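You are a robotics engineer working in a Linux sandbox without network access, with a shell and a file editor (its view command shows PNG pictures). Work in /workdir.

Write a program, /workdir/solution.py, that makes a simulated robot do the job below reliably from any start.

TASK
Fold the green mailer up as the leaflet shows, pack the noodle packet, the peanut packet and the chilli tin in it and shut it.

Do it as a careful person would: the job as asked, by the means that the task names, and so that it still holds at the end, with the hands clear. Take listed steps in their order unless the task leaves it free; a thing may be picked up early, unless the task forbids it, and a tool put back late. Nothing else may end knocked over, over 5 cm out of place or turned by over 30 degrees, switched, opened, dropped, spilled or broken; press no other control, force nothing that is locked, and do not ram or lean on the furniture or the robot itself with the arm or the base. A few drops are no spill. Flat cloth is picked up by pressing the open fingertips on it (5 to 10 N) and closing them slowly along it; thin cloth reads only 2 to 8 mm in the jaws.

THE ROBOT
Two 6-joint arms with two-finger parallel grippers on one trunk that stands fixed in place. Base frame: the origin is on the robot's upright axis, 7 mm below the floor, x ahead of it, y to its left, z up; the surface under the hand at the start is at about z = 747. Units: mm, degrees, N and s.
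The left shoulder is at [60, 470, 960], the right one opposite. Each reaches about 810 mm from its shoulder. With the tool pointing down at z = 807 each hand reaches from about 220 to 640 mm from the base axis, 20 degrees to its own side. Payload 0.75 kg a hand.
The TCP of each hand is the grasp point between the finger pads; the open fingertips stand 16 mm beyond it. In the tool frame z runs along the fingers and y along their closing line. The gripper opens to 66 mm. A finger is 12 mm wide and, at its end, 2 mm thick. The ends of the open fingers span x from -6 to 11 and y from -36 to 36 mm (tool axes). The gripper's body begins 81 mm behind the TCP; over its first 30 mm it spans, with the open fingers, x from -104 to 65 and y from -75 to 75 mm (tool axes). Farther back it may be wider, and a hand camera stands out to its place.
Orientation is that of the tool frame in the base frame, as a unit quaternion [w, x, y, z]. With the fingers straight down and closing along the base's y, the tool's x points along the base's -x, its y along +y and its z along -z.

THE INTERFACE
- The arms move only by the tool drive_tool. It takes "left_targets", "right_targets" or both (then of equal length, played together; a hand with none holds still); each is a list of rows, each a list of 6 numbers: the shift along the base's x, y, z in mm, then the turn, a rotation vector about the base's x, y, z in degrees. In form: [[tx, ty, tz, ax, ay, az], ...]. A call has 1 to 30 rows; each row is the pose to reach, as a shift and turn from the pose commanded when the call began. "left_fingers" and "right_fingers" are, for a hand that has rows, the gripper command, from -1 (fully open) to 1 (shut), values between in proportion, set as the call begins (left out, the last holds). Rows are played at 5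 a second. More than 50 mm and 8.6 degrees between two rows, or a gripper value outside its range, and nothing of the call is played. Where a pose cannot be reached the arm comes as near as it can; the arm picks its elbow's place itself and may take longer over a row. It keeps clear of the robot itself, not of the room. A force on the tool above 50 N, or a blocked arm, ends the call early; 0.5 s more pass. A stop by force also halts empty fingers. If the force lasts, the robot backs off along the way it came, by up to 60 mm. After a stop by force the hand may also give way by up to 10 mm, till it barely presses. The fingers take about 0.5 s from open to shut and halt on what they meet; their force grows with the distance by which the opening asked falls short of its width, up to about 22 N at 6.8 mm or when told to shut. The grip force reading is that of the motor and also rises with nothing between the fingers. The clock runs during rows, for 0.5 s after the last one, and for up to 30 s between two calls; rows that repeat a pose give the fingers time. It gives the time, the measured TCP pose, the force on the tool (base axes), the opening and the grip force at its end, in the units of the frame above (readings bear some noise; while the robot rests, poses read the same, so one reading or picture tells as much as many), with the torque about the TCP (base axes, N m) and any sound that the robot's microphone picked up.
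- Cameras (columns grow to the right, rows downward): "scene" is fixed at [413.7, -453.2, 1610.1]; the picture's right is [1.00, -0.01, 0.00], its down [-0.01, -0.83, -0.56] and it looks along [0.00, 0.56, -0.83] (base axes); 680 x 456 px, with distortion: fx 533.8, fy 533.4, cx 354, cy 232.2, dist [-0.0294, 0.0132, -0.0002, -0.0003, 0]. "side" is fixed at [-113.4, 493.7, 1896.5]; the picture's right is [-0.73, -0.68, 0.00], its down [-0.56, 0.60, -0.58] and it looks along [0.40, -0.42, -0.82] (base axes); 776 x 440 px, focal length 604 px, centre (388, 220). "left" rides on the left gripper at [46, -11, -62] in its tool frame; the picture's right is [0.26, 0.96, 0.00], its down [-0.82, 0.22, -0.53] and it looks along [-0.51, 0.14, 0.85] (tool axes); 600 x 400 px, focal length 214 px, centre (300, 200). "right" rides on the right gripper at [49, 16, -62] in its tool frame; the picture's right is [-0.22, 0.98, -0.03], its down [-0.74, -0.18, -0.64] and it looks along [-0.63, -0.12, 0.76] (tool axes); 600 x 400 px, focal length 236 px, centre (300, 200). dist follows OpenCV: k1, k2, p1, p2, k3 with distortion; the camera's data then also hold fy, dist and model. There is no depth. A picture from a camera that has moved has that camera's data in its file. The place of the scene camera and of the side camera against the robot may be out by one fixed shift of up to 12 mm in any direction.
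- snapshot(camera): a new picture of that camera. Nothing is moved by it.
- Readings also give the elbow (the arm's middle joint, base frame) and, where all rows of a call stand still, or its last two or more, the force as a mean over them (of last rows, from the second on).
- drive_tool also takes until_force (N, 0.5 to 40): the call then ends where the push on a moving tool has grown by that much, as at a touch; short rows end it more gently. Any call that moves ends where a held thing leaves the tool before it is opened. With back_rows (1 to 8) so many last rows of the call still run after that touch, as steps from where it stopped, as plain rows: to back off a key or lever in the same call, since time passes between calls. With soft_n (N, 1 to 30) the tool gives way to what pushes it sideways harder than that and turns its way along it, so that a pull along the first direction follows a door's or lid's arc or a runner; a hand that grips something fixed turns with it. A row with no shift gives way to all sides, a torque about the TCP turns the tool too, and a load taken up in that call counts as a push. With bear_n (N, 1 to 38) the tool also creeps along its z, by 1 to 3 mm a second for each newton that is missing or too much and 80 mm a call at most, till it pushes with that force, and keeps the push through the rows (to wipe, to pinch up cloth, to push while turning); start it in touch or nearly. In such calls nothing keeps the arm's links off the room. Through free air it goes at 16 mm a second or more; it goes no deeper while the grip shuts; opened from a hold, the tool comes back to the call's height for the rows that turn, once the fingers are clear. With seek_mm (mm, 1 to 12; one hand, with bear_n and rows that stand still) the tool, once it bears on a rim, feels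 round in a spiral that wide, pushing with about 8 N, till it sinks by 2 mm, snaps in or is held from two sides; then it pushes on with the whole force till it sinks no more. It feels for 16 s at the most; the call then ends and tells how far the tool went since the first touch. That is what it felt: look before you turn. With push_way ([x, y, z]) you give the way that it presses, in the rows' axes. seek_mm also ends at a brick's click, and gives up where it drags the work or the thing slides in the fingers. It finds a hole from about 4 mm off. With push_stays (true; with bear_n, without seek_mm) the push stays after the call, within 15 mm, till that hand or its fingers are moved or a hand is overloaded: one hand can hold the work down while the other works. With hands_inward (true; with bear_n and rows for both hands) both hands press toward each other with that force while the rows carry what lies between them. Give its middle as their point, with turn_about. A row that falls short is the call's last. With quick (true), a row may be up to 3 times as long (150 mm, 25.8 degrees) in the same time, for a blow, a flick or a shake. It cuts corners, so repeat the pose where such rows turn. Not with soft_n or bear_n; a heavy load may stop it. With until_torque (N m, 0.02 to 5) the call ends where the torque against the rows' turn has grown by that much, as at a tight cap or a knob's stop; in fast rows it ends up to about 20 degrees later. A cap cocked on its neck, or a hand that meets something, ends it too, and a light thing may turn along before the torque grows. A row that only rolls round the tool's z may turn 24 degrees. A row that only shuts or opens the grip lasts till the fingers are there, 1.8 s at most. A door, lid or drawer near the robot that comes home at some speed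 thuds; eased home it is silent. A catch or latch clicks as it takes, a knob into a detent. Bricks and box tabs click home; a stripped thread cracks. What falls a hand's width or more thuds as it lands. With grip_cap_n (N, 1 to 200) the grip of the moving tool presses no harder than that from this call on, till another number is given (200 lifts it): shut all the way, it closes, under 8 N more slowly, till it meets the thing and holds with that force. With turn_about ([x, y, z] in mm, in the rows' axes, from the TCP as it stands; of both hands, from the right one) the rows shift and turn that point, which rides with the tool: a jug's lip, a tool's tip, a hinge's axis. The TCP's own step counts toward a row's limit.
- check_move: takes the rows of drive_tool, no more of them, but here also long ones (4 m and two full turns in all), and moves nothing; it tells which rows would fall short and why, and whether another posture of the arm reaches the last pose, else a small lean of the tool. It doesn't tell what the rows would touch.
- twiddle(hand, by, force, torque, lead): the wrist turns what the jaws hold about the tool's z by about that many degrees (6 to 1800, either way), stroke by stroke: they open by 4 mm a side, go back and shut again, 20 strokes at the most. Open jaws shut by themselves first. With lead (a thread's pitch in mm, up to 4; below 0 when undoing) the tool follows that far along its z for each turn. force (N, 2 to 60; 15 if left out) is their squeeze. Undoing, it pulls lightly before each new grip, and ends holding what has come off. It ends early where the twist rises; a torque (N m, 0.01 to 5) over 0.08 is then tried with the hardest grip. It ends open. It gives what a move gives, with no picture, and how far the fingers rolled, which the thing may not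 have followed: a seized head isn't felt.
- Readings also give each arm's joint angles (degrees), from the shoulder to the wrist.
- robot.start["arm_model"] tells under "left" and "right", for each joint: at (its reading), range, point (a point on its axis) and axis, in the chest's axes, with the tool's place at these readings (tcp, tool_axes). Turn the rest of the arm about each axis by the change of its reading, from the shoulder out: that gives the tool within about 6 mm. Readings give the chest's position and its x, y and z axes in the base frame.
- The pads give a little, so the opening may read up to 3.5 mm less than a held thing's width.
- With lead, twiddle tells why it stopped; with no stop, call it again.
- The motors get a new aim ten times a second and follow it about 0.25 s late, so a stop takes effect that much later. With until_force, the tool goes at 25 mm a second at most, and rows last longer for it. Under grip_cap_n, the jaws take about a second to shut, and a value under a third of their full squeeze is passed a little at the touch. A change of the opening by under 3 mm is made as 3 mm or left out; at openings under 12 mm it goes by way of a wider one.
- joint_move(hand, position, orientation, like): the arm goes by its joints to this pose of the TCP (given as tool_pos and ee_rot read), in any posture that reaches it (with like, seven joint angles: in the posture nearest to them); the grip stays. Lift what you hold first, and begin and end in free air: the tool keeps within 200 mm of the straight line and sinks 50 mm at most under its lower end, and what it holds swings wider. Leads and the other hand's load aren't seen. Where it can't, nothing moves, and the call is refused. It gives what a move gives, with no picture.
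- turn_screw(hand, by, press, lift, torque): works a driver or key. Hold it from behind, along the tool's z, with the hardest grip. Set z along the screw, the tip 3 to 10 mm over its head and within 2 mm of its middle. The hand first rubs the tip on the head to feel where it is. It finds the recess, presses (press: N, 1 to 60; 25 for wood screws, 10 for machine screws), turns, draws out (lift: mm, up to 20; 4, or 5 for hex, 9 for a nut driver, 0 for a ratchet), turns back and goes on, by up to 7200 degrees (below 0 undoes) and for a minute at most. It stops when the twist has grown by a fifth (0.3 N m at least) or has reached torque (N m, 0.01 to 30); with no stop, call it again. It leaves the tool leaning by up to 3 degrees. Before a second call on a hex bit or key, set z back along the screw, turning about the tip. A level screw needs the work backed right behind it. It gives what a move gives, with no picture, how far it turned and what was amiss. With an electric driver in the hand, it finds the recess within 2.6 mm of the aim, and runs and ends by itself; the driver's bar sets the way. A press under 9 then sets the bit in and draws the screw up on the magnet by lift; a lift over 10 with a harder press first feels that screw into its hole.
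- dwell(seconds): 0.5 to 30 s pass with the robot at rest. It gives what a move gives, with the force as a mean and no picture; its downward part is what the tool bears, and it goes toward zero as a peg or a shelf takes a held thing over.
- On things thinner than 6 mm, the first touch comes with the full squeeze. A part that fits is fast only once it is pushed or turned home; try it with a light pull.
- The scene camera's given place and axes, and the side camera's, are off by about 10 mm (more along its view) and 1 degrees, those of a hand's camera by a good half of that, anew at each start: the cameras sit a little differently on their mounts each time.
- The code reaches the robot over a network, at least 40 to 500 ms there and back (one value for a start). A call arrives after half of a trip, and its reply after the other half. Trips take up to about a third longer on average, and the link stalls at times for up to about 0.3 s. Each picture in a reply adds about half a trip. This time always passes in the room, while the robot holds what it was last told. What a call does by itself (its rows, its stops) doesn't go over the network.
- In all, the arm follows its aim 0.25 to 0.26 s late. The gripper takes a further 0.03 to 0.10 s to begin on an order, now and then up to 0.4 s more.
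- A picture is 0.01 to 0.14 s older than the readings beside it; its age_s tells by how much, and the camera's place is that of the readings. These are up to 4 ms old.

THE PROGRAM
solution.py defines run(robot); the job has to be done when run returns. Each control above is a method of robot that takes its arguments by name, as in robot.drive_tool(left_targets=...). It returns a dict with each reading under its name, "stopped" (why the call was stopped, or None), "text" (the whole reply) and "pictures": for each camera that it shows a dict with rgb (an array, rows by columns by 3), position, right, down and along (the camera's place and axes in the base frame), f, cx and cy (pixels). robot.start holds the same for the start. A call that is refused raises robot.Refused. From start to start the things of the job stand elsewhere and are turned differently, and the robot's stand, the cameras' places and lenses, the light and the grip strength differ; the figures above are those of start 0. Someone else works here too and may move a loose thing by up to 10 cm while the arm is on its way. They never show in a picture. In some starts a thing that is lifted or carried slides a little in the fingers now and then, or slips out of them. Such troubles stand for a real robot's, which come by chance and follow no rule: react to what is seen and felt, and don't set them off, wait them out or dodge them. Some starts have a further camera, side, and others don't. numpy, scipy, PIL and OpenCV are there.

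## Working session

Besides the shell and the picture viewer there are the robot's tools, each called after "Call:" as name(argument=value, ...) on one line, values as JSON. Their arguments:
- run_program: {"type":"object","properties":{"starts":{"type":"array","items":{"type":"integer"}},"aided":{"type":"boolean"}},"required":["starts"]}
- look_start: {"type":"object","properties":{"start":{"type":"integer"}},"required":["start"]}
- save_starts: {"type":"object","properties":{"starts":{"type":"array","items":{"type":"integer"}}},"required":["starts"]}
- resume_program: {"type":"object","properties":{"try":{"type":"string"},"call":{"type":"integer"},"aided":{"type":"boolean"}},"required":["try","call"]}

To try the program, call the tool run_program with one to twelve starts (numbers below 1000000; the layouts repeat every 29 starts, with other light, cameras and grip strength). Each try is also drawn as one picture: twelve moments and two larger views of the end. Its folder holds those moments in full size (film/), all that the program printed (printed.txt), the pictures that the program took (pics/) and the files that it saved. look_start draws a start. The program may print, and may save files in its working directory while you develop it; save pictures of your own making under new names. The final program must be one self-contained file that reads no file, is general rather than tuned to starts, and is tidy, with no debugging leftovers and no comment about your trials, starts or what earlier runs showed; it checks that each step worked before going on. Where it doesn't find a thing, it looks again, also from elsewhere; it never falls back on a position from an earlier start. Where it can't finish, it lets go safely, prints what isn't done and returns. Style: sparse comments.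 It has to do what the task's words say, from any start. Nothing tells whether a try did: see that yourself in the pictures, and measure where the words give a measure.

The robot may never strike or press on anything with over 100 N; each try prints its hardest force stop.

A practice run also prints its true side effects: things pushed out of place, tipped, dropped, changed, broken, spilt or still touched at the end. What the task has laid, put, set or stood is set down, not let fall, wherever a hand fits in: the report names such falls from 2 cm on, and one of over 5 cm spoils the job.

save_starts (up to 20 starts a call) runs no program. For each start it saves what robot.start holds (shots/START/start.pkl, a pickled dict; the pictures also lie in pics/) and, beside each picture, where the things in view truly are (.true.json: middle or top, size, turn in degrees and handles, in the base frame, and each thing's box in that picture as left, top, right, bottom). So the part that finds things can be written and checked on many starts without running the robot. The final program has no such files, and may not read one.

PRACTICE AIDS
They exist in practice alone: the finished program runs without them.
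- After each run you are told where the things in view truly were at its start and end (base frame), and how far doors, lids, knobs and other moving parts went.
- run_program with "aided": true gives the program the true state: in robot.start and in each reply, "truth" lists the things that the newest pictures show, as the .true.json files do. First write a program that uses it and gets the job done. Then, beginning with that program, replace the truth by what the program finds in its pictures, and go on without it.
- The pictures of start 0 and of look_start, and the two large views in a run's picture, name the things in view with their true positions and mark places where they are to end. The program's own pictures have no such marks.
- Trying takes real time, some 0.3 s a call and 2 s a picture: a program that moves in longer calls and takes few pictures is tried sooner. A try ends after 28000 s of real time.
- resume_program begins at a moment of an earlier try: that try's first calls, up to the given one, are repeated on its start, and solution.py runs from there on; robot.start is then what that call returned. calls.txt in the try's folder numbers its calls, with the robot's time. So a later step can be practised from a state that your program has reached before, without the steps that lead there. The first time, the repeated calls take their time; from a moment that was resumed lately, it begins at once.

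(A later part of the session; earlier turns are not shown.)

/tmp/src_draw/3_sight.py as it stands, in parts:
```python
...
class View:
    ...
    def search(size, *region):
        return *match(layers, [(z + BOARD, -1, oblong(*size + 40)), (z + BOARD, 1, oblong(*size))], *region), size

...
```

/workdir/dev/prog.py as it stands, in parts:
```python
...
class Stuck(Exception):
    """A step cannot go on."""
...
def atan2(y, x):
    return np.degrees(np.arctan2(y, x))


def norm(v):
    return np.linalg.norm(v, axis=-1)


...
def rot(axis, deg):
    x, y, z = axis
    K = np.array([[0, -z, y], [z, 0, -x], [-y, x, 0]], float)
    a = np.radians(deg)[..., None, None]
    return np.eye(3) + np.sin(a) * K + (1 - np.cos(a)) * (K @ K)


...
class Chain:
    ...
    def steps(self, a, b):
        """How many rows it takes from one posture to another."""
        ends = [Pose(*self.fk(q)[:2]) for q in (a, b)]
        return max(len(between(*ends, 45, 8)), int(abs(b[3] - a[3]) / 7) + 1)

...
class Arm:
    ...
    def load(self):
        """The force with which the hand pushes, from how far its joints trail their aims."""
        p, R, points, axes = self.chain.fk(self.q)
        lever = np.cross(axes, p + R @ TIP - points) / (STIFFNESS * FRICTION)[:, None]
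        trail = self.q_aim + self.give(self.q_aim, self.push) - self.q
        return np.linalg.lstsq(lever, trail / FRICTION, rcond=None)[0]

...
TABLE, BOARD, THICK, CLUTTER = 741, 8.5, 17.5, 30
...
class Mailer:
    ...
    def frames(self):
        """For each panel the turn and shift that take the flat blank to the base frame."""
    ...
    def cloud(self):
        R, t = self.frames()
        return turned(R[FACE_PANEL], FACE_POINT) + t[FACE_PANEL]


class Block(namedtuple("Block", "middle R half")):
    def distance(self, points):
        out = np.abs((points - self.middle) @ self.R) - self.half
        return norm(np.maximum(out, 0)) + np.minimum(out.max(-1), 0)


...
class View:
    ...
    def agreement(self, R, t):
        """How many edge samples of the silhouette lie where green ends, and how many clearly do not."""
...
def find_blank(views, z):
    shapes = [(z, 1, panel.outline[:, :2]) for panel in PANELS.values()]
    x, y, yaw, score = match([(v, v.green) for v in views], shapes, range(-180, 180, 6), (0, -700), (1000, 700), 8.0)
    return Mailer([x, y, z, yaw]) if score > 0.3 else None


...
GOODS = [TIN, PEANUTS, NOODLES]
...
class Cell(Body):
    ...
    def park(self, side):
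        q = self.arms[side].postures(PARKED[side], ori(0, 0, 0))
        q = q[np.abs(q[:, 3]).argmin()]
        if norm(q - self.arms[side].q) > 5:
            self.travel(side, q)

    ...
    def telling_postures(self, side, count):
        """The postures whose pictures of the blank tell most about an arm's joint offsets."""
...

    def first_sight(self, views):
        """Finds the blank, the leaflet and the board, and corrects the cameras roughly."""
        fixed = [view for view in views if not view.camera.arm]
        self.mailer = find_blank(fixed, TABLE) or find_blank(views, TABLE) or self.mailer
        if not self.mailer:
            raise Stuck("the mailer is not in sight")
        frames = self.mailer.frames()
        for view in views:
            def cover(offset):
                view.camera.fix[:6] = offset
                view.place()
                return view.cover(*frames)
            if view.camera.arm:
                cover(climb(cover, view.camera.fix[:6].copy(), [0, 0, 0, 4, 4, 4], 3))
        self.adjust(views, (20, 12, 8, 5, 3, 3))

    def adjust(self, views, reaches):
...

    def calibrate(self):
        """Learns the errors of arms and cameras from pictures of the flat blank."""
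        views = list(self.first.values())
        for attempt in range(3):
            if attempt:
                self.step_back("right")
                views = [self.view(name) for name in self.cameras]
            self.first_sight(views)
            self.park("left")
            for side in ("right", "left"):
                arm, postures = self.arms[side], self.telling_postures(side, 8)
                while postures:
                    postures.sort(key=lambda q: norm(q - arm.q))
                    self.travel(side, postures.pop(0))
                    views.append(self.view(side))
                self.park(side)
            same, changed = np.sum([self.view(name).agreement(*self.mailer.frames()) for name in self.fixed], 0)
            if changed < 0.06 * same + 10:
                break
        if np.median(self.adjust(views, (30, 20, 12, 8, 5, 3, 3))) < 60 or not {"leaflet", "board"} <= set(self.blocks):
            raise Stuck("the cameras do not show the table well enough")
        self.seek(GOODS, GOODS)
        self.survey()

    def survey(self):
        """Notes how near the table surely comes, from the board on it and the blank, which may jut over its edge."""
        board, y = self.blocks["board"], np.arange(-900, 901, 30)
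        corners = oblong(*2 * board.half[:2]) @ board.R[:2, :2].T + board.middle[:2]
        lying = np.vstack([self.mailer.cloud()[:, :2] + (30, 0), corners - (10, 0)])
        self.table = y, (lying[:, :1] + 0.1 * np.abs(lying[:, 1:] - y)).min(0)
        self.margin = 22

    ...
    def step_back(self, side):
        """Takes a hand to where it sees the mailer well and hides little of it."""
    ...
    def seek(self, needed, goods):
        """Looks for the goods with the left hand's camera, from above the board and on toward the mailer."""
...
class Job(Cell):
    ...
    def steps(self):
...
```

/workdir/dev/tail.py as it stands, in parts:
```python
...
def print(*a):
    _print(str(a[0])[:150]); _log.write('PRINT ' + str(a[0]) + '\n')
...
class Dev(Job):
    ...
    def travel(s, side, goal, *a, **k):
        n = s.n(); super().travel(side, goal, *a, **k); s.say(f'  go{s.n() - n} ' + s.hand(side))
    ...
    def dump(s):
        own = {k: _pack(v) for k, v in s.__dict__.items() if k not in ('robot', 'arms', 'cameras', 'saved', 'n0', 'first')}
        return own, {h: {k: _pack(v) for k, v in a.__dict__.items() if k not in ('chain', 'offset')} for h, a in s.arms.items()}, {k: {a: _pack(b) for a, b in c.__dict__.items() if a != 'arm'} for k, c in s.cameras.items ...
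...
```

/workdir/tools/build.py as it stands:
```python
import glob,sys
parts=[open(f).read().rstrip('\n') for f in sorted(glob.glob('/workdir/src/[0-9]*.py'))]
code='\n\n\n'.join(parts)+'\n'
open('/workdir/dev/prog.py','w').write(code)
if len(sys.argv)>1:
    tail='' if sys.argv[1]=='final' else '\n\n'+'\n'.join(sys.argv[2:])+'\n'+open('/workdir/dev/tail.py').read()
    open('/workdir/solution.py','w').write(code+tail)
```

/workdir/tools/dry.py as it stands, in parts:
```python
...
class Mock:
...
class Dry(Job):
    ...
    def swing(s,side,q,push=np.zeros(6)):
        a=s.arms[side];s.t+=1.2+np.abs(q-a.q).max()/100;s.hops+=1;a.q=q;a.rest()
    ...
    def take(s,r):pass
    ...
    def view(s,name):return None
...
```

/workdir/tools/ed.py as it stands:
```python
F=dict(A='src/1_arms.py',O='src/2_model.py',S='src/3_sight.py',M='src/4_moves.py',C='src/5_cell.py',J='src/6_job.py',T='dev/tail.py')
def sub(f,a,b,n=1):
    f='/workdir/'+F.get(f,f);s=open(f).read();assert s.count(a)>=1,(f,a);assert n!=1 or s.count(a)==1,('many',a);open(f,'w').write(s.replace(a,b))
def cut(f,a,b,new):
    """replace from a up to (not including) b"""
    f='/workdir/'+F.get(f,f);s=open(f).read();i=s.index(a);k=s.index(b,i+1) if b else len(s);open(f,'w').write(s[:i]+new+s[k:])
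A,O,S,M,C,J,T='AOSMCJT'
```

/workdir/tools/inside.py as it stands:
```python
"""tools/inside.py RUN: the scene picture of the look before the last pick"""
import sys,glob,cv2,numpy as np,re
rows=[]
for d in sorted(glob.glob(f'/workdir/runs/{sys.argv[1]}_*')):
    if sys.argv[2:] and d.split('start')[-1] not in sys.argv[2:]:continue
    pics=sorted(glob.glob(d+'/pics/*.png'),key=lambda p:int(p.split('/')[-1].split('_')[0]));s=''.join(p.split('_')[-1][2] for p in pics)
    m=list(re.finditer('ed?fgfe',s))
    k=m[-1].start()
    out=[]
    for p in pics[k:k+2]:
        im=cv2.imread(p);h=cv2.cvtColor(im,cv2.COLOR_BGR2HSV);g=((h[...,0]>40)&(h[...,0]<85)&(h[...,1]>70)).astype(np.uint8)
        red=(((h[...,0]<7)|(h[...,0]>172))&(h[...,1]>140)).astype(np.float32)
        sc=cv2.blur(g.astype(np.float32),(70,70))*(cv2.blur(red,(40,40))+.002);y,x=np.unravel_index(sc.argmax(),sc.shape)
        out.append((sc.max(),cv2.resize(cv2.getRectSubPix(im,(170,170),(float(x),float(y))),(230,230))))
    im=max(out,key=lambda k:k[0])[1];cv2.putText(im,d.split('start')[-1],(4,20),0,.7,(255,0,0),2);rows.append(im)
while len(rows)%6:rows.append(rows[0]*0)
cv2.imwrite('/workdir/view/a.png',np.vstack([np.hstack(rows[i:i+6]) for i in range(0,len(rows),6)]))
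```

```bash
cd /workdir; python3 tools/inside.py 179 186 189 193 194 187 197; cat src/2_model.py src/3_sight.py
```

```text
# ---------------------------------------------------------------- the mailer and the room

CARD = 3.2
HALF_U, HALF_V, WALL, LID = 56.5, 93.3, 63.0, 109.2
PLATFORM_X, PLATFORM_Z = 183, 839
LEAFLET_LEAN = 28
TABLE, BOARD, THICK, CLUTTER = 741, 8.5, 17.5, 30
Panel = namedtuple("Panel", "parent pivot way outline")


def dieline():
    """Each panel with a point on its crease, the way it lies from there and its outline on the flat blank."""
    def across(half):
        return half + [(u, -v) for u, v in half[::-1]]

    panels = {
        "base": (None, 0, U, across([(-56.5, 93.3), (56.5, 93.3)])),
        "front": ("base", 56.5, -U, across([(-56.5, 90.5), (-119.4, 90.5), (-119.4, 11), (-111.6, 8), (-108.6, 2)])),
        "back": ("base", 56.5, U, across([(56.5, 90.5), (119.5, 90.5)])),
        "lid": ("back", 119.5, U, across([(119.5, 83), (229.7, 83)])),
        "tuck": ("lid", 228.7, U, across([(228.7, 77.4), (266, 77.4), (276.5, 74.2), (283, 67.7), (286.3, 58)])),
    }
    ear = [(59.5, 90), (58, 138), (61, 142.1), (101.3, 142.4), (115.9, 117), (117.4, 90)]
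    wing = [(122, 82), (124, 93), (132.2, 106.8), (146.6, 121.3), (168.3, 136.1), (203.8, 136.1), (223, 82)]
    for side, s in SIGN.items():
        for name, parent, crease, outline in (
                ("outer", "base", 93.3, [(-58, 93.3), (-58, 157), (58, 157), (58, 93.3)]),
                ("top", side + " outer", 156.3, [(-53.6, 156.3), (-53.6, 163.2), (53.6, 163.2), (53.6, 156.3)]),
                ("inner", side + " top", 163.2, [(-53.6, 163.2), (-50.7, 224.6), (50.7, 224.6), (53.6, 163.2)]),
                ("front ear", "front", 90, [(-u, v) for u, v in ear]),
                ("back ear", "back", 90, ear),
                ("wing", "lid", 82, wing)):
            panels[f"{side} {name}"] = (parent, crease, s * V, [(u, s * v) for u, v in outline])
    return {name: Panel(parent, crease * way, way, np.c_[outline, np.zeros(len(outline))])
            for name, (parent, crease, way, outline) in panels.items()}


PANELS = dieline()
STATE = ["x", "y", "z", "yaw"] + list(PANELS)[1:]


def lineage(name):
    return [name] + lineage(PANELS[name].parent) if name else STATE[:4]


def edge_samples():
    """Points along the panels' edges: the panel's number, the place, the edge's direction and its outward normal."""
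    rows = []
    for i, panel in enumerate(PANELS.values()):
        ends = np.roll(panel.outline, -1, 0)
        up = unit(np.cross(panel.outline, ends).sum(0))
        for a, b in zip(panel.outline, ends):
            n = max(1, int(norm(b - a) / 5))
            rows += [np.r_[i, a + (b - a) * (k + 0.5) / n, unit(b - a), np.cross(unit(b - a), up)] for k in range(n)]
    rows = np.array(rows)
    return rows[:, 0].astype(int), rows[:, 1:4], rows[:, 4:7], rows[:, 7:]


def face_samples():
    rows = []
    for i, panel in enumerate(PANELS.values()):
        outline = panel.outline[:, :2].astype(np.float32)
        grid = product(*(np.arange(a + 5, b, 10.0) for a, b in zip(outline.min(0), outline.max(0))))
        rows += [(i, u, v, 0) for u, v in grid if cv2.pointPolygonTest(outline, (float(u), float(v)), False) > 0]
    rows = np.array(rows)
    return np.r_[rows[:, 0].astype(int), EDGE_PANEL[::2]], np.r_[rows[:, 1:], EDGE_POINT[::2]]


EDGE_PANEL, EDGE_POINT, EDGE_ALONG, EDGE_OUT = edge_samples()
FACE_PANEL, FACE_POINT = face_samples()
MOVED_BY = np.array([[key in lineage(name) for key in STATE] for name in PANELS])


def twist(axis, point):
    """The motion of one degree about a line."""
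    return np.radians(np.concatenate([axis, np.cross(point, axis)], -1))


def slide(way):
    return np.concatenate([0 * way, way], -1)


class Mailer:
    """Where the mailer is, how far each crease is folded, and how often the fold in hand has failed."""

    def __init__(self, state):
        self.state = np.r_[state, np.zeros(len(STATE) - len(state))]
        self.misses = 0

    def __getitem__(self, key):
        return self.state[STATE.index(key)]

    def __setitem__(self, key, value):
        self.state[STATE.index(key)] = value

    def fold(self, side, angles):
        for name, angle in angles.items():
            self[f"{side} {name}"] = angle

    def rise(self):
        """The back wall's angle, with the part of it that pictures tend to give to the lid."""
        return self["back"] + 0.6 * max(0, self["lid"])

    def local(self):
        return Mailer(np.r_[0, 0, 0, 0, self.state[4:]])

    def to_base(self, pose):
        R = rot(Z, self["yaw"])
        return Pose(pose.p @ R.T + self.state[:3], R @ pose.R, np.r_[R @ pose.push[:3], R @ pose.push[3:]])

    def from_base(self, pose):
        R = rot(Z, -self["yaw"])
        return Pose(R @ (pose.p - self.state[:3]), R @ pose.R, np.r_[R @ pose.push[:3], R @ pose.push[3:]])

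    def holds(self, points):
        return (np.abs((points - self.state[:3]) @ rot(Z, self["yaw"])) < [HALF_U, HALF_V, WALL]).all(-1)

    def frames(self):
        """For each panel the turn and shift that take the flat blank to the base frame."""
        frames = {"base": (rot(Z, self["yaw"]), self.state[:3])}
        for name, angle in zip(STATE[4:], self.state[4:]):
            parent, pivot, way, _ = PANELS[name]
            R, t = frames[parent]
            folded = R @ rot((way[1], -way[0], 0), angle)
            frames[name] = (folded, t + (R - folded) @ pivot)
        return [np.array(part) for part in zip(*frames.values())]

    def twists(self):
        """How each entry of the state moves the panels that hang on it."""
        R, t = self.frames()
        pivots, ways = (np.array([panel[k] for panel in PANELS.values()]) for k in (1, 2))
        creases = twist(turned(R, np.cross(ways, Z)), turned(R, pivots) + t)
        return np.vstack([slide(np.eye(3)), twist(Z, self.state[:3]), creases[1:]])

    def cloud(self):
        R, t = self.frames()
        return turned(R[FACE_PANEL], FACE_POINT) + t[FACE_PANEL]


class Block(namedtuple("Block", "middle R half")):
    def distance(self, points):
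        out = np.abs((points - self.middle) @ self.R) - self.half
        return norm(np.maximum(out, 0)) + np.minimum(out.max(-1), 0)


PLATFORM = Block(np.array([PLATFORM_X - 300, 0, PLATFORM_Z - 30]), np.eye(3), np.array([300, 700, 30]))
MAST = Block(np.array([-100, 0, 1300]), np.eye(3), np.array([190, 150, 500]))
SPACE = Block(np.array([330, 0, 900]), np.eye(3), np.array([530, 680, 550]))
# ---------------------------------------------------------------- sight

def sample(image, px):
    px = np.atleast_3d(px.T).T.astype(np.float32) if px.ndim < 3 else px.astype(np.float32)
    out = cv2.remap(image, px[..., 0], px[..., 1], cv2.INTER_LINEAR, borderMode=cv2.BORDER_CONSTANT)
    return out[0] if len(out) == 1 else out


def climb(score, x, steps, halvings):
    """Raises a score by steps along each coordinate."""
    best = score(x)
    moves = np.diag(steps)[np.flatnonzero(steps)].astype(float)
    for _ in range(halvings):
        before = -np.inf
        while best > before:
            before = best
            for move in np.vstack([moves, -moves]):
                tried = score(x + move)
                if tried > best:
                    best, x = tried, x + move
        moves /= 2
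    return x


def breed(cost, x, spread, rng):
    """Lowers a cost, which takes many points at once, by scattering ever closer round the best ones."""
    best, costs = x[None], cost(x[None])
    for count, share in ((300, 1), (200, 0.4), (150, 0.16), (100, 0.06)):
        new = rng.choice(best, count) + rng.normal(size=(count, len(x))) * spread * share
        best, costs = np.vstack([best, new]), np.r_[costs, cost(new)]
        best, costs = best[np.argsort(costs)[:6]], np.sort(costs)[:6]
    return best[0]


class Camera:
    """A camera's corrections: the joint offsets of its arm, the shift and turn on its mount, and its colour cast."""

    def __init__(self, arm=None):
        self.arm = arm
        self.fix = np.zeros(12)
        self.white = self.cast = None
        self.spread = np.array([2, 2, 2, 4, 2, 4, 6, 6, 6, 0.7, 0.7, 0.7] if arm else [1] * 6 + [10, 10, 20, 1, 1, 1])
        self.jitter = np.repeat([0.5, 0.1] if arm else [0.3, 0.02], 3)
        if arm:
            arm.offset = self.fix[:6]


class View:
    """A picture, with a map that is 1 on green, -1 on other lit things and near 0 on the dark robot."""

    def __init__(self, camera, data):
        self.camera = camera
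        self.q = camera.arm and camera.arm.q
        axes = np.transpose([data["right"], data["down"], data["along"]])
        self.given = np.array(data["position"], float), Rotation.from_matrix(axes).as_matrix()
        self.f = np.array([data["f"], data.get("fy", data["f"])], float)
        self.centre = np.array([data["cx"], data["cy"]], float) - 0.5
        self.dist = data.get("dist")
        self.rgb = cv2.GaussianBlur(np.asarray(data["rgb"], np.float32), (0, 0), 0.7)
        self.size = np.array(self.rgb.shape[1::-1])
        pale, logs = np.percentile(self.rgb[::3, ::3].min(2), 90), np.log(self.rgb + 6)
        self.light = self.rgb.max(2) / np.float32(max(140, pale))
        chroma = logs[..., [1]] - logs[..., [0, 2]]
        if camera.white is None:
            camera.white = camera.cast = np.median(chroma[self.rgb.min(2) >= 0.85 * pale], 0)
        grey = (self.light > 0.65) & (self.rgb.max(2) < 250) & (np.abs(chroma - camera.white).max(2) < 0.18)
        if grey.mean() > 0.03:
            camera.cast = np.median(chroma[grey][::7], 0)
        self.chroma = (chroma - camera.cast).astype(np.float32)
        green = np.clip(np.minimum(self.chroma[..., 0], 3 * self.chroma[..., 1]) / 0.12 - 1.5, -1, 1)
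        self.lit = np.clip((self.light - 0.42) / 0.15, 0, 1)
        self.green = np.where(green > 0, green, green * self.lit)
        self.place()

    def place(self):
        """Applies the camera's corrections, and notes how each of them moves it."""
        (p, R), arm, fix = self.given, self.camera.arm, self.camera.fix
        joints = np.zeros((6, 6))
        if arm:
            p0, R0 = arm.chain.fk(self.q)[:2]
            p1, R1, points, axes = arm.chain.fk(self.q + arm.offset)
            p, R, joints = p1 + R1 @ R0.T @ (p - p0), R1 @ R0.T @ R, twist(axes, points)
        self.p, self.R = p + R @ fix[6:9], R @ expm(fix[9:])
        self.twists = np.vstack([joints, slide(R.T), twist(R.T, self.p)])

    def project(self, points):
        local = (points - self.p) @ self.R
        xy = local[..., :2] / np.maximum(local[..., 2:], 5.0)
        if self.dist is not None:
            k1, k2, p1, p2, k3 = self.dist
            r2 = np.minimum(np.sum(xy * xy, -1, keepdims=True), 2.0)
            xy = xy * (1 + r2 * (k1 + r2 * (k2 + r2 * k3)) + 2 * xy.clip(-2, 2) @ [[p2], [p1]]) + r2 * [p2, p1]
        return np.clip(xy * self.f + self.centre, -4000, 4000)

    def hide(self, middles, radii):
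        """Discounts what is not green where balls of the robot cover the picture."""
        depth = (middles - self.p) @ self.R[:, 2]
        for px, size in zip(self.project(middles[depth > 60]), (radii * self.f[0] / depth)[depth > 60]):
            cv2.circle(self.lit, px.astype(int).tolist(), int(size), 0, -1)
        self.green = np.where(self.green > 0, self.green, self.green * (self.lit > 0))

    def mask(self, R, t):
        px = np.round(8 * self.project(turned(R[EDGE_PANEL], EDGE_POINT) + t[EDGE_PANEL])).astype(np.int32)
        mask = np.zeros(self.green.shape, np.uint8)
        for outline in np.split(px, np.flatnonzero(np.diff(EDGE_PANEL)) + 1):
            cv2.fillPoly(mask, [outline], 1, shift=3)
        return mask

    def cover(self, R, t):
        """The green less the other area, in square cm, that the panels cover."""
        mask = self.mask(R, t)
        return cv2.mean(self.green, mask)[0] * cv2.countNonZero(mask) * ((self.p[2] - t[0, 2]) / self.f[0] / 8) ** 2

    def agreement(self, R, t):
        """How many edge samples of the silhouette lie where green ends, and how many clearly do not."""
        _, points, px, normal = self.outline(R, t)
        if len(px) < 2:
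            return 0, 0
        gap = normal * np.maximum(2.5, 4 * self.f[0] / norm(points - self.p))[:, None]
        inside, outside = sample(self.green, px - gap), sample(self.green, px + gap)
        return np.sum((inside > 0.5) & (outside < -0.5)), np.sum((inside < -0.5) | (outside > 0.5))

    def outline(self, R, t):
        """The edge samples on the mailer's silhouette: their panels, places, pixels and outward normals."""
        R_, t_ = R[EDGE_PANEL], t[EDGE_PANEL]
        points = turned(R_, EDGE_POINT) + t_
        px = self.project(points)
        along, out, up = (self.project(points + turned(R_, way)) - px for way in (EDGE_ALONG, EDGE_OUT, Z))
        normal = unit(along[:, ::-1] * [1, -1])
        normal *= np.sign(np.sum(normal * out, 1, keepdims=True))
        points = points + R_[:, :, 2] * np.sign(np.sum(normal * up, 1, keepdims=True)) * CARD / 2
        px, depth, mask = self.project(points), (points - self.p) @ self.R[:, 2:], self.mask(R, t)
        seen = (depth[:, 0] > 25) & (px > 5).all(1) & (px < self.size - 6).all(1)
        for gap in (2.0, np.maximum(4.5, 5 * self.f[0] / np.maximum(depth, 25))):
            seen &= sample(mask, px + normal * gap) == 0
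        return EDGE_PANEL[seen], points[seen], px[seen], normal[seen]

    def edges(self, R, t, reach):
        """Where green ends near the silhouette: the panels, the offsets, and the offsets' change with a twist."""
        panels, points, px, normal = self.outline(R, t)
        if len(px) < 2:
            return panels[:0], np.zeros(0), np.zeros((0, 6))
        s = np.arange(-reach - 4, reach + 4.1, 0.5)
        line = px[:, None] + normal[:, None] * s[:, None]
        green, shade = sample(self.green, line), sample(self.rgb, line) @ [0.5, 0.2, 0.3]
        step, rise = (np.roll(shade, -k, 1) - np.roll(shade, k, 1) for k in (1, 6))
        good = (np.roll(green, 6, 1) > 0) & (np.roll(green, -6, 1) < -0.3) & (rise > 0.12 * shade)
        good &= (step >= np.roll(step, 1, 1)) & (step > np.roll(step, -1, 1)) & (step > 0.15 * rise)
        good[:, :8] = good[:, -8:] = False
        i = np.flatnonzero(good.any(1))
        k = np.where(good, np.abs(s), np.inf)[i].argmin(1)
        a, b, c = (step[i, k + j] for j in (-1, 0, 1))
        slope = np.sum((self.project(points[i, None] + np.eye(3)) - px[i, None]) * normal[i, None], 2)
        return panels[i], s[k] + 0.25 * (a - c) / (a - 2 * b + c), np.c_[np.cross(points[i], slope), slope]


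def fit(views, mailer, spread, reaches, cameras=()):
    """Moves the mailer, and the given cameras, onto the edges in the views.

    Returns how many edges agree in each view, and the doubt left in the mailer's state.
    """
    n = len(STATE)
    prior = np.diag(1 / (np.concatenate([spread] + [camera.spread for camera in cameras]) ** 2 + 1e-6))
    moved = np.concatenate([np.zeros(n)] + [camera.fix for camera in cameras])
    for reach in reaches:
        frames, twists, rows = mailer.frames(), mailer.twists(), []
        for view in views:
            view.place()
            panels, offsets, slopes = view.edges(*frames, reach)
            own = -slopes @ view.twists.T
            J = np.hstack([slopes @ twists.T * MOVED_BY[panels]] + [own * (c is view.camera) for c in cameras])
            rows.append((J, own[:, 6:] * view.camera.jitter, offsets, offsets.copy()))
        scale = max(0.5, reach / 5)
        for _ in range(4):
            H, g, shakes = prior.copy(), -prior @ moved, []
            for J, shake, offsets, rest in rows:
                w = 1 / (scale ** 2 + rest ** 2) / 4
                shakes.append(np.linalg.solve(shake.T * w @ shake + np.eye(6), shake.T * w))
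                steady = (J - shake @ (shakes[-1] @ J)).T * w
                H, g = H + steady @ J, g + steady @ offsets
            step = np.linalg.solve(H, g)
            for (J, shake, offsets, rest), solver in zip(rows, shakes):
                rest[:] = offsets - J @ step
                rest -= shake @ (solver @ rest)
        moved += step
        mailer.state += step[:n]
        for camera, part in zip(cameras, step[n:].reshape(-1, 12)):
            camera.fix += part
    for view in views:
        view.place()
    return np.array([np.sum(np.abs(row[3]) < 1.2) for row in rows]), np.sqrt(np.diag(np.linalg.inv(H)))


def locate(views, mailer, creases, rng=None):
    """The mailer as the views show it, the share of its outline that agrees, and the doubt in its place.

    The named creases may have any angle. With a random generator the search reaches far.
    """
    named = [STATE.index(name) for name in creases]
    springy = ["lid"] if mailer["right top"] > 10 else [k for k in ("front", "back") if mailer[k] > 10 > mailer["left top"]]
    springy += [k for k in ("left front ear", "right front ear") if mailer["front"] > 60 and mailer[k] < 10]
    walls = [STATE.index(name) for name in springy]
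    steps, price = np.zeros((2, len(STATE)))
    steps[STATE.index("lid")] = mailer["back"] > 10
    for keys, step, cost in (([0, 1], 48, 0.06), (3, 16, 0.2), (walls, 12, 0.5), (named, 24, 0.04)):
        steps[keys], price[keys] = step, cost

    def score(state):
        frames = Mailer(state).frames()
        return sum(view.cover(*frames) for view in views) - np.abs(state - mailer.state) @ price

    state = mailer.state
    if rng:
        state = breed(lambda states: [-score(s) for s in states], state, Mailer([70, 70, 0, 15]).state, rng)
    state = climb(score, climb(score, state, Mailer(steps[:4]).state, 4), steps, 4)
    for k in named:
        other = max((np.r_[state[:k], angle, state[k + 1:]] for angle in range(-75, 121, 15)), key=score)
        if score(other) > score(state) + 3:
            state = climb(score, other, steps, 4)
    seen = Mailer(state)
    if score(state) < score(np.r_[mailer.state[:4], state[4:]]) + 5 * len(views):
        seen.state[:4] = mailer.state[:4]
    spread = np.r_[5, 5, 0.3, 3, np.where((np.abs(state) < 3) & (steps == 0), 0.7, 2.5)[4:]]
    spread[walls + named] = 8
    doubt = fit(views, seen, spread, (8, 5, 3, 3))[1]
    good, bad = np.sum([view.agreement(*seen.frames()) for view in views], 0)
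    seen.state = np.where(steps > 0, seen.state, mailer.state)
    return seen, good / (good + bad + 10), np.max(doubt[[0, 1, 3]] / [1, 1, 0.6])


def level_grid(low, high, cell):
    return np.stack(np.meshgrid(*(np.arange(a, b, cell) for a, b in zip(low, high))), -1)


def stamp(parts, yaw, cell):
    """A picture of (weight, outline) parts, turned about its middle."""
    half = int(max(norm(outline).max() for _, outline in parts) / cell) + 3
    image = np.zeros((2 * half + 1, 2 * half + 1), np.float32)
    for weight, outline in parts:
        corners = outline @ rot(Z, yaw)[:2, :2].T / cell + half
        cv2.fillPoly(image, [np.round(8 * corners).astype(np.int32)], weight, shift=3)
    return image


def match(layers, shapes, yaws, low, high, cell):
    """Finds where level shapes (height, weight, outline) best cover the (view, map) layers: x, y, yaw and score."""
    grid = level_grid(low, high, cell)
    maps = {z: np.mean([sample(layer, view.project(np.insert(grid, 2, z, 2))) for view, layer in layers], 0)
            for z in {shape[0] for shape in shapes}}
    best = (0, 0, 0, -np.inf)
    for yaw in yaws:
        kernels = {z: stamp([shape[1:] for shape in shapes if shape[0] == z], yaw, cell) for z in maps}
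        score = sum(cv2.filter2D(maps[z], -1, kernels[z], borderType=cv2.BORDER_CONSTANT) for z in maps)
        score /= sum(kernel.clip(0).sum() for kernel in kernels.values())
        if score.max() > best[3]:
            best = (*grid.reshape(-1, 2)[score.argmax()], yaw, score.max())
    return best


def oblong(length, width):
    return np.array([(1, 1), (-1, 1), (-1, -1), (1, -1)]) * [length / 2, width / 2]


def find_blank(views, z):
    shapes = [(z, 1, panel.outline[:, :2]) for panel in PANELS.values()]
    x, y, yaw, score = match([(v, v.green) for v in views], shapes, range(-180, 180, 6), (0, -700), (1000, 700), 8.0)
    return Mailer([x, y, z, yaw]) if score > 0.3 else None


def find_leaflet(views, z):
    """Finds the stand by its dark green drawings, given as bars (up its face, to the left, width, weight)."""
    bars = [(up, *bar) for up in (26, 48, 68) for bar in ((-60, 280, -1.5), (-122, 104, 1), (5, 90, 1))]
    bars += [(68, 135, 70, 1), (215, 135, 95, 1), (2, -60, 260, -0.7), (92, -60, 260, -0.7)]
    shapes = [(z + up * cos(LEAFLET_LEAN), weight, oblong(10, width) + (up * sin(LEAFLET_LEAN), left))
              for up, left, width, weight in bars]
    layers = [(view, view.green.clip(0)) for view in views]
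    x, y, yaw, score = match(layers, shapes, range(-30, 31, 2), (300, -700), (1100, 500), 5.0)
    R = rot(Z, yaw) @ rot(Y, LEAFLET_LEAN)
    return Block([x, y, z] + R @ [60, 0, 150], R, np.array([60, 205, 155])) if score * len(views) > 0.5 else None


def wood(view):
    warm = np.minimum(-view.chroma[..., 0] / 0.05, (view.chroma[..., 1] - view.chroma[..., 0]) / 0.14)
    return np.clip(warm - 1.2, -0.5, 1) * view.lit


def find_board(views, z):
    layers, size = [(view, wood(view)) for view in views], np.array([300, 140])
    shapes = [(z + BOARD, -1, oblong(*size + 40)), (z + BOARD, 1, oblong(*size))]
    *at, yaw, score = match(layers, shapes, range(-90, 90, 4), (0, -700), (1000, 700), 6.0)
    region = yaw + np.arange(-3, 4, 1.5), np.subtract(at, 220), np.add(at, 220), 3.0
    fits = {size: match(layers, [(z + BOARD, 1, oblong(*size))], *region) for size in product(range(280, 330, 12), (132, 140, 148))}
    size = max(fits, key=lambda size: fits[size][3] * np.prod(size))
    return Block(np.r_[fits[size][:2], z], rot(Z, fits[size][2]), np.r_[size, 2 * BOARD] / 2) if score > 0.25 else None


Good = namedtuple("Good", "name outline yaws tint")
PEANUTS = Good("peanut packet", oblong(66, 44), range(0, 180, 4), lambda r, b: np.minimum(b - 0.35, b + r) / 0.3)
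TIN = Good("chilli tin", 24 * rot(Z, np.arange(0, 360, 10))[:, :2, 0], [0], lambda r, b: (-r - 0.35 * b - 0.25) / 0.1)
NOODLES = Good("noodle packet", oblong(96, 42), range(0, 180, 3), lambda r, b: (0.2 - np.hypot(0.7 * r, b)) / 0.08)


def contours(image):
    """Edges as complex numbers, whose angle is twice that of their normal."""
    down, right = np.gradient(np.atleast_3d(cv2.GaussianBlur(image, (0, 0), 0.6)), axis=(0, 1))
    return np.sum((right + 1j * down) ** 2, 2)


def find_good(view, good, tops, cell):
    """Finds a good by its outline, colour and print among a grid of places for its top; also gives the score."""
    px = view.project(tops)
    edges, lit = contours(sample(np.log(view.rgb + 20), px)), sample(view.lit * (view.green < 0), px)
    edges *= cv2.erode(lit, np.ones((3, 3))) / (np.abs(edges) + 0.001)
    face = (good.tint(*sample(view.chroma, px).T).T.clip(-1, 1) + 1) * lit * (0.3 + 0.3 * np.abs(edges))
    best = (None, -np.inf)
    for yaw, outline in product(good.yaws, good.outline * np.reshape([0.94, 1, 1.06], (3, 1, 1))):
        shape = stamp([(1, outline)], yaw, cell)
        rim = contours(shape).conj()
        score = fftconvolve(edges, rim / np.abs(rim).sum(), "same").real * (0.5 + cv2.filter2D(face, -1, shape / shape.sum()))
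        if score.max() > best[1]:
            top = tops.reshape(-1, 3)[score.argmax()]
            best = Block(top - THICK / 2 * Z, rot(Z, yaw), np.r_[outline.max(0) + cell / 2, THICK / 2]), score.max()
    return best
```

View /workdir/view/a.png

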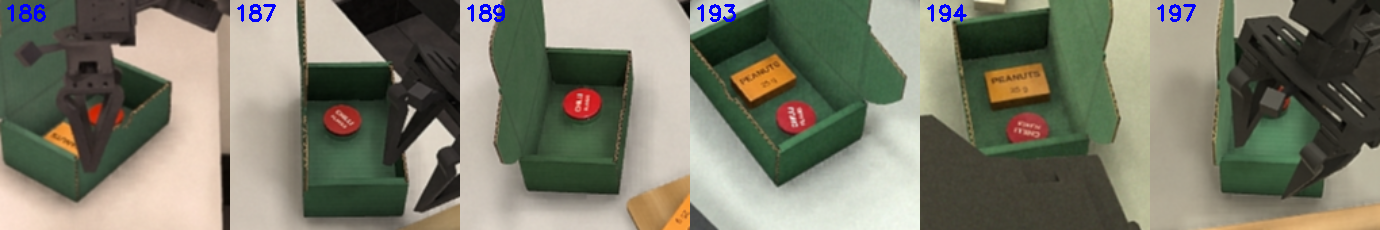

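```bash
cd /workdir; nproc; cat tools/dry.py
```

```text
2
"""kinematic dry run of the whole job on saved starts"""
import os;os.environ['OMP_NUM_THREADS']=os.environ['OPENBLAS_NUM_THREADS']='1'
import sys,pickle,time,traceback;sys.path[:0]=['/workdir/tools','/workdir/dev']
import prog
from prog import *
np.set_printoptions(precision=0,suppress=True,linewidth=200)
class Mock:
    class Refused(Exception):pass
    def __init__(s,st):s.start=st
    def dwell(s,seconds):pass
def why(s,tasks,lim=9):
    o=[]
    for i,(h,mv) in enumerate(tasks):
        a=s.arms[h];q,room=a.ease(*s.mailer.to_base(key_poses(mv))[:2]);q=q[room.argmax()];m,r=a.balls(q,mv[0].width)
        if room.max()<lim:
            L=np.minimum(q-a.chain.low,a.chain.high-q).min(0);o.append(f"{i}:{'j%d'%L.argmin() if L.min()<=room.max()+6 else 'far'}{room.max():.0f}")
        for k,b in s.blocks.items():
            g=(b.distance(m)-r).min()
            if g<lim:o.append(f'{i}:{k[:4]}{g:.0f}')
    for k in('leaflet','board'):
        g=s.blocks[k].distance(s.mailer.cloud()).min()
        if g<lim:o.append(f'card:{k[:4]}{g:.0f}')
    return ' '.join(o)
class Dry(Job):
    t=0;hops=0
    def swing(s,side,q,push=np.zeros(6)):
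        a=s.arms[side];s.t+=1.2+np.abs(q-a.q).max()/100;s.hops+=1;a.q=q;a.rest()
    def play(s,paths,widths=None,cap=None):
        s.t+=len(s.rows(paths))*.2+.8;s.clicks+=2
        for h,p in paths.items():
            a=s.arms[h];a.note(a.commands(p)[-1]);a.q=a.q_aim
        for h,w in (widths or {}).items():s.arms[h].width=58 if cap and cap<5 else 42 if cap==5 else max(w,9*(h=='right' or s.mailer.from_base(s.arms[h].pose()).p[2]<60))
    def act(s,h,m):return super().act(h,m._replace(most=99))
    def take(s,r):pass
    def look(s,*k):s.looks=getattr(s,'looks',0)+1;return []
    def calibrate(s):
        s.first_sight(list(s.first.values()));s.park('left');s.park('right')
        s.seek(GOODS,GOODS);s.survey()
    def nudge(s,place):
        b=s.mailer.state[:4].copy();r=super().nudge(place);m=s.mailer.state
        s.k+=1 if r else .1;m[:4]+=s.rng.normal(size=4)*[1,1,0,.4]*(1.5+.08*apart(m[:4],b))*r;return r
    def carry(s,place,h):s.k+=10*len(h);super().carry(place,h)
    def detour(s,place):
        b=super().detour(place)
        if sys._getframe(1).f_code.co_name=='carry' and (apart(b,0)>10 or s.toil(place,b).sum()>5):s.out.append(f'<bulge{b} toil{s.toil(place,0*b)}{s.toil(place,b)}>'.replace('. ',',').replace(' ','').replace('.]',']'))
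        return b
    def make_room(s,*t,**k):
        b=s.mailer.state[:4].copy();s.k=0;super().make_room(*t,**k);m=s.mailer.state;w=why(s,t,5)
        s.out.append((f"{s.k:g}>{m[0]:.0f},{m[1]:.0f},{m[3]:.0f}" if (b!=m[:4]).any() or s.k else '-')+(f'({w})' if w else ''))
    def view(s,name):return None
    def spot(s,view,good,*a):
        t=s.tr[{'c':'tin','p':'peanut','n':'noodle'}[good.name[0]]];s.blocks[good.name]=Block(np.r_[t['centre'][:2],s.mailer['z']+BOARD+THICK/2-1.6],rot(Z,t['yaw']*(good is not TIN)),np.r_[t['size'][:2],THICK]/2)
    def best_grasp(s,good,b):
        g=super().best_grasp(good,b);a=s.arms['left'];q,room=a.ease(np.array([g.p,g.p+75*Z]),np.array([g.R]*2));gap=s.gauge('left')(q[0],2*b.half[1]+14)[1].min((0,1))[1:]
        s.out.append(f"[{good.name[0]} l{np.degrees(np.arcsin(BERTHS[good.name].R[2,0])-np.arcsin(g.R[2,0])):.0f} t{np.degrees(g.R[2,1]):.0f}"+(f" r{room.max():.0f}" if room.max()<6 else '')+(f" {(['arm','card']+list(s.blocks))[gap.argmin()][:4]}{gap.min():.0f}" if gap.min()<2 else '')+']');return g
def one(n):
    j=Dry(Mock(pickle.load(open(f'/workdir/shots/{n}/start.pkl','rb'))));j.tr=pickle.load(open('/workdir/shots/goods.pkl','rb'))[n][3];j.out=[];t0=time.time();prog.print=lambda *a:j.out.append('<'+str(a[0])[:70]+'>')
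    try:
        for name,f in j.steps()[:int(os.environ.get("UPTO",99))]:f();j.out.append('/')
    except Stuck as e:j.out.append(f'STUCK {name}: {e}')
    return f"{n} "+' '.join(j.out)+f" | {j.t:.0f}s {j.hops}h cpu{time.time()-t0:.0f}"
if __name__=='__main__':
    from multiprocessing import Pool
    N=[int(a) for a in sys.argv[1:]] or range(29)
    for r in Pool(2).imap(one,N):print(re.sub(r'\[. l-?\d t-?\d\] |(?<= )- ','',r)[:600],flush=True)
```

```bash
cd /workdir; cat > /tmp/b.py <<'E'
import sys;sys.path[:0]=['/workdir/tools']
from dry import *
G=pickle.load(open('/workdir/shots/goods.pkl','rb'));L={}
for n in range(29):
    j=Dry(Mock(pickle.load(open(f'/workdir/shots/{n}/start.pkl','rb'))));j.first_sight(list(j.first.values()))
    m=j.mailer.state[:4];l=j.blocks['leaflet'];b=j.blocks['board'];ly=atan2(-l.R[0,1],l.R[1,1]);lp=l.middle-l.R@[60,0,150];by=atan2(b.R[1,0],b.R[0,0]);R=rot(Z,ly)
    L[n]=(m.copy(),tuple(l),tuple(b))
    print(n,'M',m[[0,1,3]],'L',np.r_[lp[:2],ly],'B',np.r_[b.middle[:2],by],'| M/L',np.r_[((m[:3]-lp)@R)[:2],m[3]-ly],'B/L',np.r_[((b.middle-lp)@R)[:2],by-ly],'gap %.0f %.0f'%(l.distance(j.mailer.cloud()).min(),b.distance(j.mailer.cloud()).min()))
pickle.dump(L,open('/workdir/shots/layouts.pkl','wb'))
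E
python3 /tmp/b.py | tr -s ' ' | sed 's/\. /,/g; s/\.\]/]/g'
```

```text
0 M [373,-98,-9] L [705,-40,16] B [398,235,3] | M/L [-335,36,-25] B/L [-219,349,-13] gap 50 36
1 M [ 330,-144,0] L [ 675,-115,8] B [434,145,-20] | M/L [-346,19,-8] B/L [-202,291,-28] gap 53 15
2 M [348,-74,-18] L [ 705,-135,-0] B [473,244,-12] | M/L [-357,61,-18] B/L [-232,379,-12] gap 65 35
3 M [ 304,-155,-31] L [ 625,-100,-0] B [356,196,-11] | M/L [-321,-55,-31] B/L [-269,296,-11] gap 43 61
4 M [ 246,-262,24] L [ 580,-335,-12] B [437,58,-11] | M/L [-342,2,36] B/L [-222,355,1] gap 72 57
5 M [ 380,-277,31] L [ 660,-290,-12] B [467,61,-16] | M/L [-276,-45,43] B/L [-262,303,-4] gap 21 21
6 M [ 367,-138,3] L [ 685,-175,-12] B [464,190,-13] | M/L [-319,-30,15] B/L [-292,311,-1] gap 26 40
7 M [ 318,-104,-3] L [ 640,-210,-12] B [503,166,-9] | M/L [-337,37,9] B/L [-212,339,3] gap 43 2
8 M [ 442,-273,-9] L [ 755,-245,-0] B [383,115,-85] | M/L [-313,-28,-9] B/L [-372,360,-85] gap 20 22
9 M [ 350,-167,-23] L [ 660,-130,-0] B [416,184,4] | M/L [-310,-37,-23] B/L [-244,314,4] gap 22 53
10 M [ 343,-110,-10] L [ 705,-185,-2] B [449,208,4] | M/L [-364,62,-8] B/L [-270,384,6] gap 71 12
11 M [ 360,-112,22] L [ 675,-235,-2] B [557,196,-1] | M/L [-319,112,24] B/L [-133,427,1] gap 32 37
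12 M [ 333,-134,0] L [ 705,-140,-0] B [374,205,-9] | M/L [-372,6,0] B/L [-331,345,-9] gap 83 39
13 M [ 421,-212,-33] L [ 730,-240,8] B [473,115,-7] | M/L [-302,71,-41] B/L [-205,387,-16] gap 42 38
14 M [ 355,-161,-15] L [ 710,-140,-2] B [491,184,-7] | M/L [-354,-33,-13] B/L [-230,316,-5] gap 60 61
15 M [ 381,-143,-21] L [ 675,-180,-2] B [344,226,-89] | M/L [-295,27,-19] B/L [-345,394,-87] gap 5 3
16 M [ 336,-236,17] L [ 665,-210,-2] B [419,91,-7] | M/L [-328,-37,19] B/L [-256,292,-5] gap 36 37
17 M [ 363,-151,9] L [ 725,-215,-12] B [434,163,6] | M/L [-367,-13,21] B/L [-363,309,18] gap 78 4
18 M [ 237,-184,-12] L [ 550,-250,-14] B [383,127,-9] | M/L [-320,-11,2] B/L [-253,325,5] gap 30 29
19 M [320,-74,-35] L [ 625,-145,-0] B [395,217,4] | M/L [-305,71,-35] B/L [-230,362,4] gap 33 6
20 M [325,-49,-2] L [635,-70,-0] B [404,283,-3] | M/L [-310,21,-2] B/L [-231,353,-3] gap 21 45
21 M [ 402,-255,9] L [ 750,-280,-2] B [482,118,-0] | M/L [-348,13,11] B/L [-282,388,2] gap 55 71
22 M [ 308,-176,-47] L [ 595,-245,-6] B [377,130,-9] | M/L [-293,38,-41] B/L [-256,350,-3] gap 34 33
23 M [ 383,-198,-18] L [ 720,-200,-0] B [476,100,-16] | M/L [-337,2,-18] B/L [-244,300,-16] gap 45 17
24 M [ 330,-180,4] L [ 700,-115,-0] B [437,175,-6] | M/L [-370,-65,4] B/L [-263,290,-6] gap 79 66
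25 M [ 322,-107,34] L [ 600,-105,-2] B [377,202,1] | M/L [-278,-12,36] B/L [-234,299,3] gap 10 14
26 M [ 337,-137,21] L [ 645,-105,-0] B [395,223,4] | M/L [-308,-32,21] B/L [-250,328,4] gap 18 55
27 M [ 338,-190,-4] L [ 630,-210,-2] B [464,181,1] | M/L [-292,10,-2] B/L [-180,385,3] gap 5 72
28 M [ 462,-205,-36] L [ 770,-195,-0] B [569,139,17] | M/L [-308,-10,-36] B/L [-201,334,17] gap 39 58
```

```bash
cd /workdir; python3 - <<'E'
import sys;sys.path[:0]=['/workdir/tools']
from ed import *
cut(C,'    def first_sight(self, views):','        frames = self.mailer.frames()','''    def search(self, views):
        """Finds the blank and gives the views that show it; till then the arms turn outward and the cameras look again."""
        for _ in range(4):
            fixed = [view for view in views if not view.camera.arm]
            self.mailer = find_blank(fixed, TABLE) or find_blank(views, TABLE) or self.mailer
            if self.mailer:
                return views
            for side, arm in self.arms.items():
                self.swing(side, arm.q * [0.6, 1, 1, 1, 1, 1])
            views = [self.view(name) for name in self.cameras]
        raise Stuck("the mailer is not in sight")

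    def first_sight(self, views):
        """Corrects the cameras roughly by the blank, and finds the leaflet and the board."""
''')
cut(C,'    def calibrate(self):','    def survey(self):','''    def tour(self):
        """Views of the flat blank from each hand in many postures."""
        views = []
        self.park("left")
        for side in ("right", "left"):
            arm, postures = self.arms[side], self.telling_postures(side, 8)
            while postures:
                postures.sort(key=lambda q: norm(q - arm.q))
                self.travel(side, postures.pop(0))
                views.append(self.view(side))
            self.park(side)
        return views

    def calibrate(self):
        """Learns the errors of arms and cameras from the flat blank; anew if that was moved or a thing is not seen."""
        views = list(self.first.values())
        for last in (False, False, True):
            views = self.search(views)
            self.first_sight(views)
            views += self.tour()
            same, changed = np.sum([self.view(name).agreement(*self.mailer.frames()) for name in self.fixed], 0)
            if last or changed < 0.06 * same + 10:
                agree = self.adjust(views, (30, 20, 12, 8, 5, 3, 3))
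                if np.median(agree) >= 60 and {"leaflet", "board"} <= set(self.blocks):
                    self.seek(GOODS, GOODS)
                    return self.survey()
            self.step_back("right")
            views = [self.view(name) for name in self.cameras]
        raise Stuck("the cameras do not show the table well enough")

''')
sub('tools/dry.py',"s.first_sight(list(s.first.values()));","s.first_sight(s.search(list(s.first.values())));s.mix();")
sub('tools/dry.py',"    def take(s,r):pass\n","    def take(s,r):pass\n    def mix(s):pass\n")
E
python3 tools/build.py; grep -n "first_sight\|calibrate" dev/tail.py | cut -c1-150
cat > tools/mix.py <<'E'
"""dry run on layouts mixed from the known ones: mix.py seeds"""
import sys;sys.path[:0]=['/workdir/tools']
from dry import *
L=pickle.load(open('/workdir/shots/layouts.pkl','rb'));G=pickle.load(open('/workdir/shots/goods.pkl','rb'))
def frame(n):
    l=Block(*L[n][1]);return (l.middle-l.R@[60,0,150])*[1,1,0],atan2(-l.R[0,1],l.R[1,1])
def move(p,b,a):
    (pa,ya),(pb,yb)=frame(a),frame(b);return rot(Z,ya-yb)@(p-pb)+pa,ya-yb
class Mix(Dry):
    def mix(s):
        r,a=s.r,s.a;z=s.mailer['z']
        while 1:
            b,c,d=r.integers(29,size=3);p,_=move(L[b][0][:3],b,a);s.mailer.state[:4]=*p[:2],z,L[c][0][3]+move(p,c,a)[1]+r.normal()*3
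            B=Block(*L[d][2]);p,t=move(B.middle,d,a);s.blocks['board']=Block(np.r_[p[:2],z-1.6],rot(Z,t)@B.R,B.half)
            g=[s.blocks[k].distance(s.mailer.cloud()).min() for k in('leaflet','board')]
            if min(g)>2 and max(g)<85:break
        s.tr={k:dict(v,centre=move(np.array(v['centre'],float),d,a)[0],yaw=v['yaw']+t) for k,v in G[d][3].items() if k in('tin','peanut','noodle')}
        s.out.append(f"M{s.mailer.state[[0,1,3]]} L{np.r_[frame(a)[0][:2],frame(a)[1]]} B{np.r_[p[:2],atan2(*s.blocks['board'].R[1::-1,0])]}".replace('. ',',').replace(' ','').replace('.]',']'))
def make(n):
    r=np.random.default_rng(n);a=int(r.integers(29));j=Mix(Mock(pickle.load(open(f'/workdir/shots/{a}/start.pkl','rb'))));j.r,j.a,j.out=r,a,[]
    prog.print=lambda *a:j.out.append('<'+str(a[0])[:70]+'>');return j
def one(n):
    j=make(n);t0=time.time()
    try:
        for name,f in j.steps()[:int(os.environ.get("UPTO",99))]:f();j.out.append('/')
    except Stuck as e:j.out.append(f'STUCK {name}: {e}')
    except Exception:j.out.append('CRASH '+traceback.format_exc()[-600:])
    return f"{n} "+' '.join(j.out)+f" | cpu{time.time()-t0:.0f}"
if __name__=='__main__':
    from multiprocessing import Pool
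    for r in Pool(2).imap(one,map(int,sys.argv[1:])):print(re.sub(r'\[. l-?\d t-?\d\] |(?<= )- ','',r),flush=True)
E
timeout 4000 python3 tools/mix.py $(seq 0 39) > /tmp/mix1.txt 2>&1; echo done
```

```text
86:    def calibrate(s):
87:        super().calibrate()
Still running in the background as job /tmp/bash_jobs.1000/1b9d39a2eadc (pid 29708).
```

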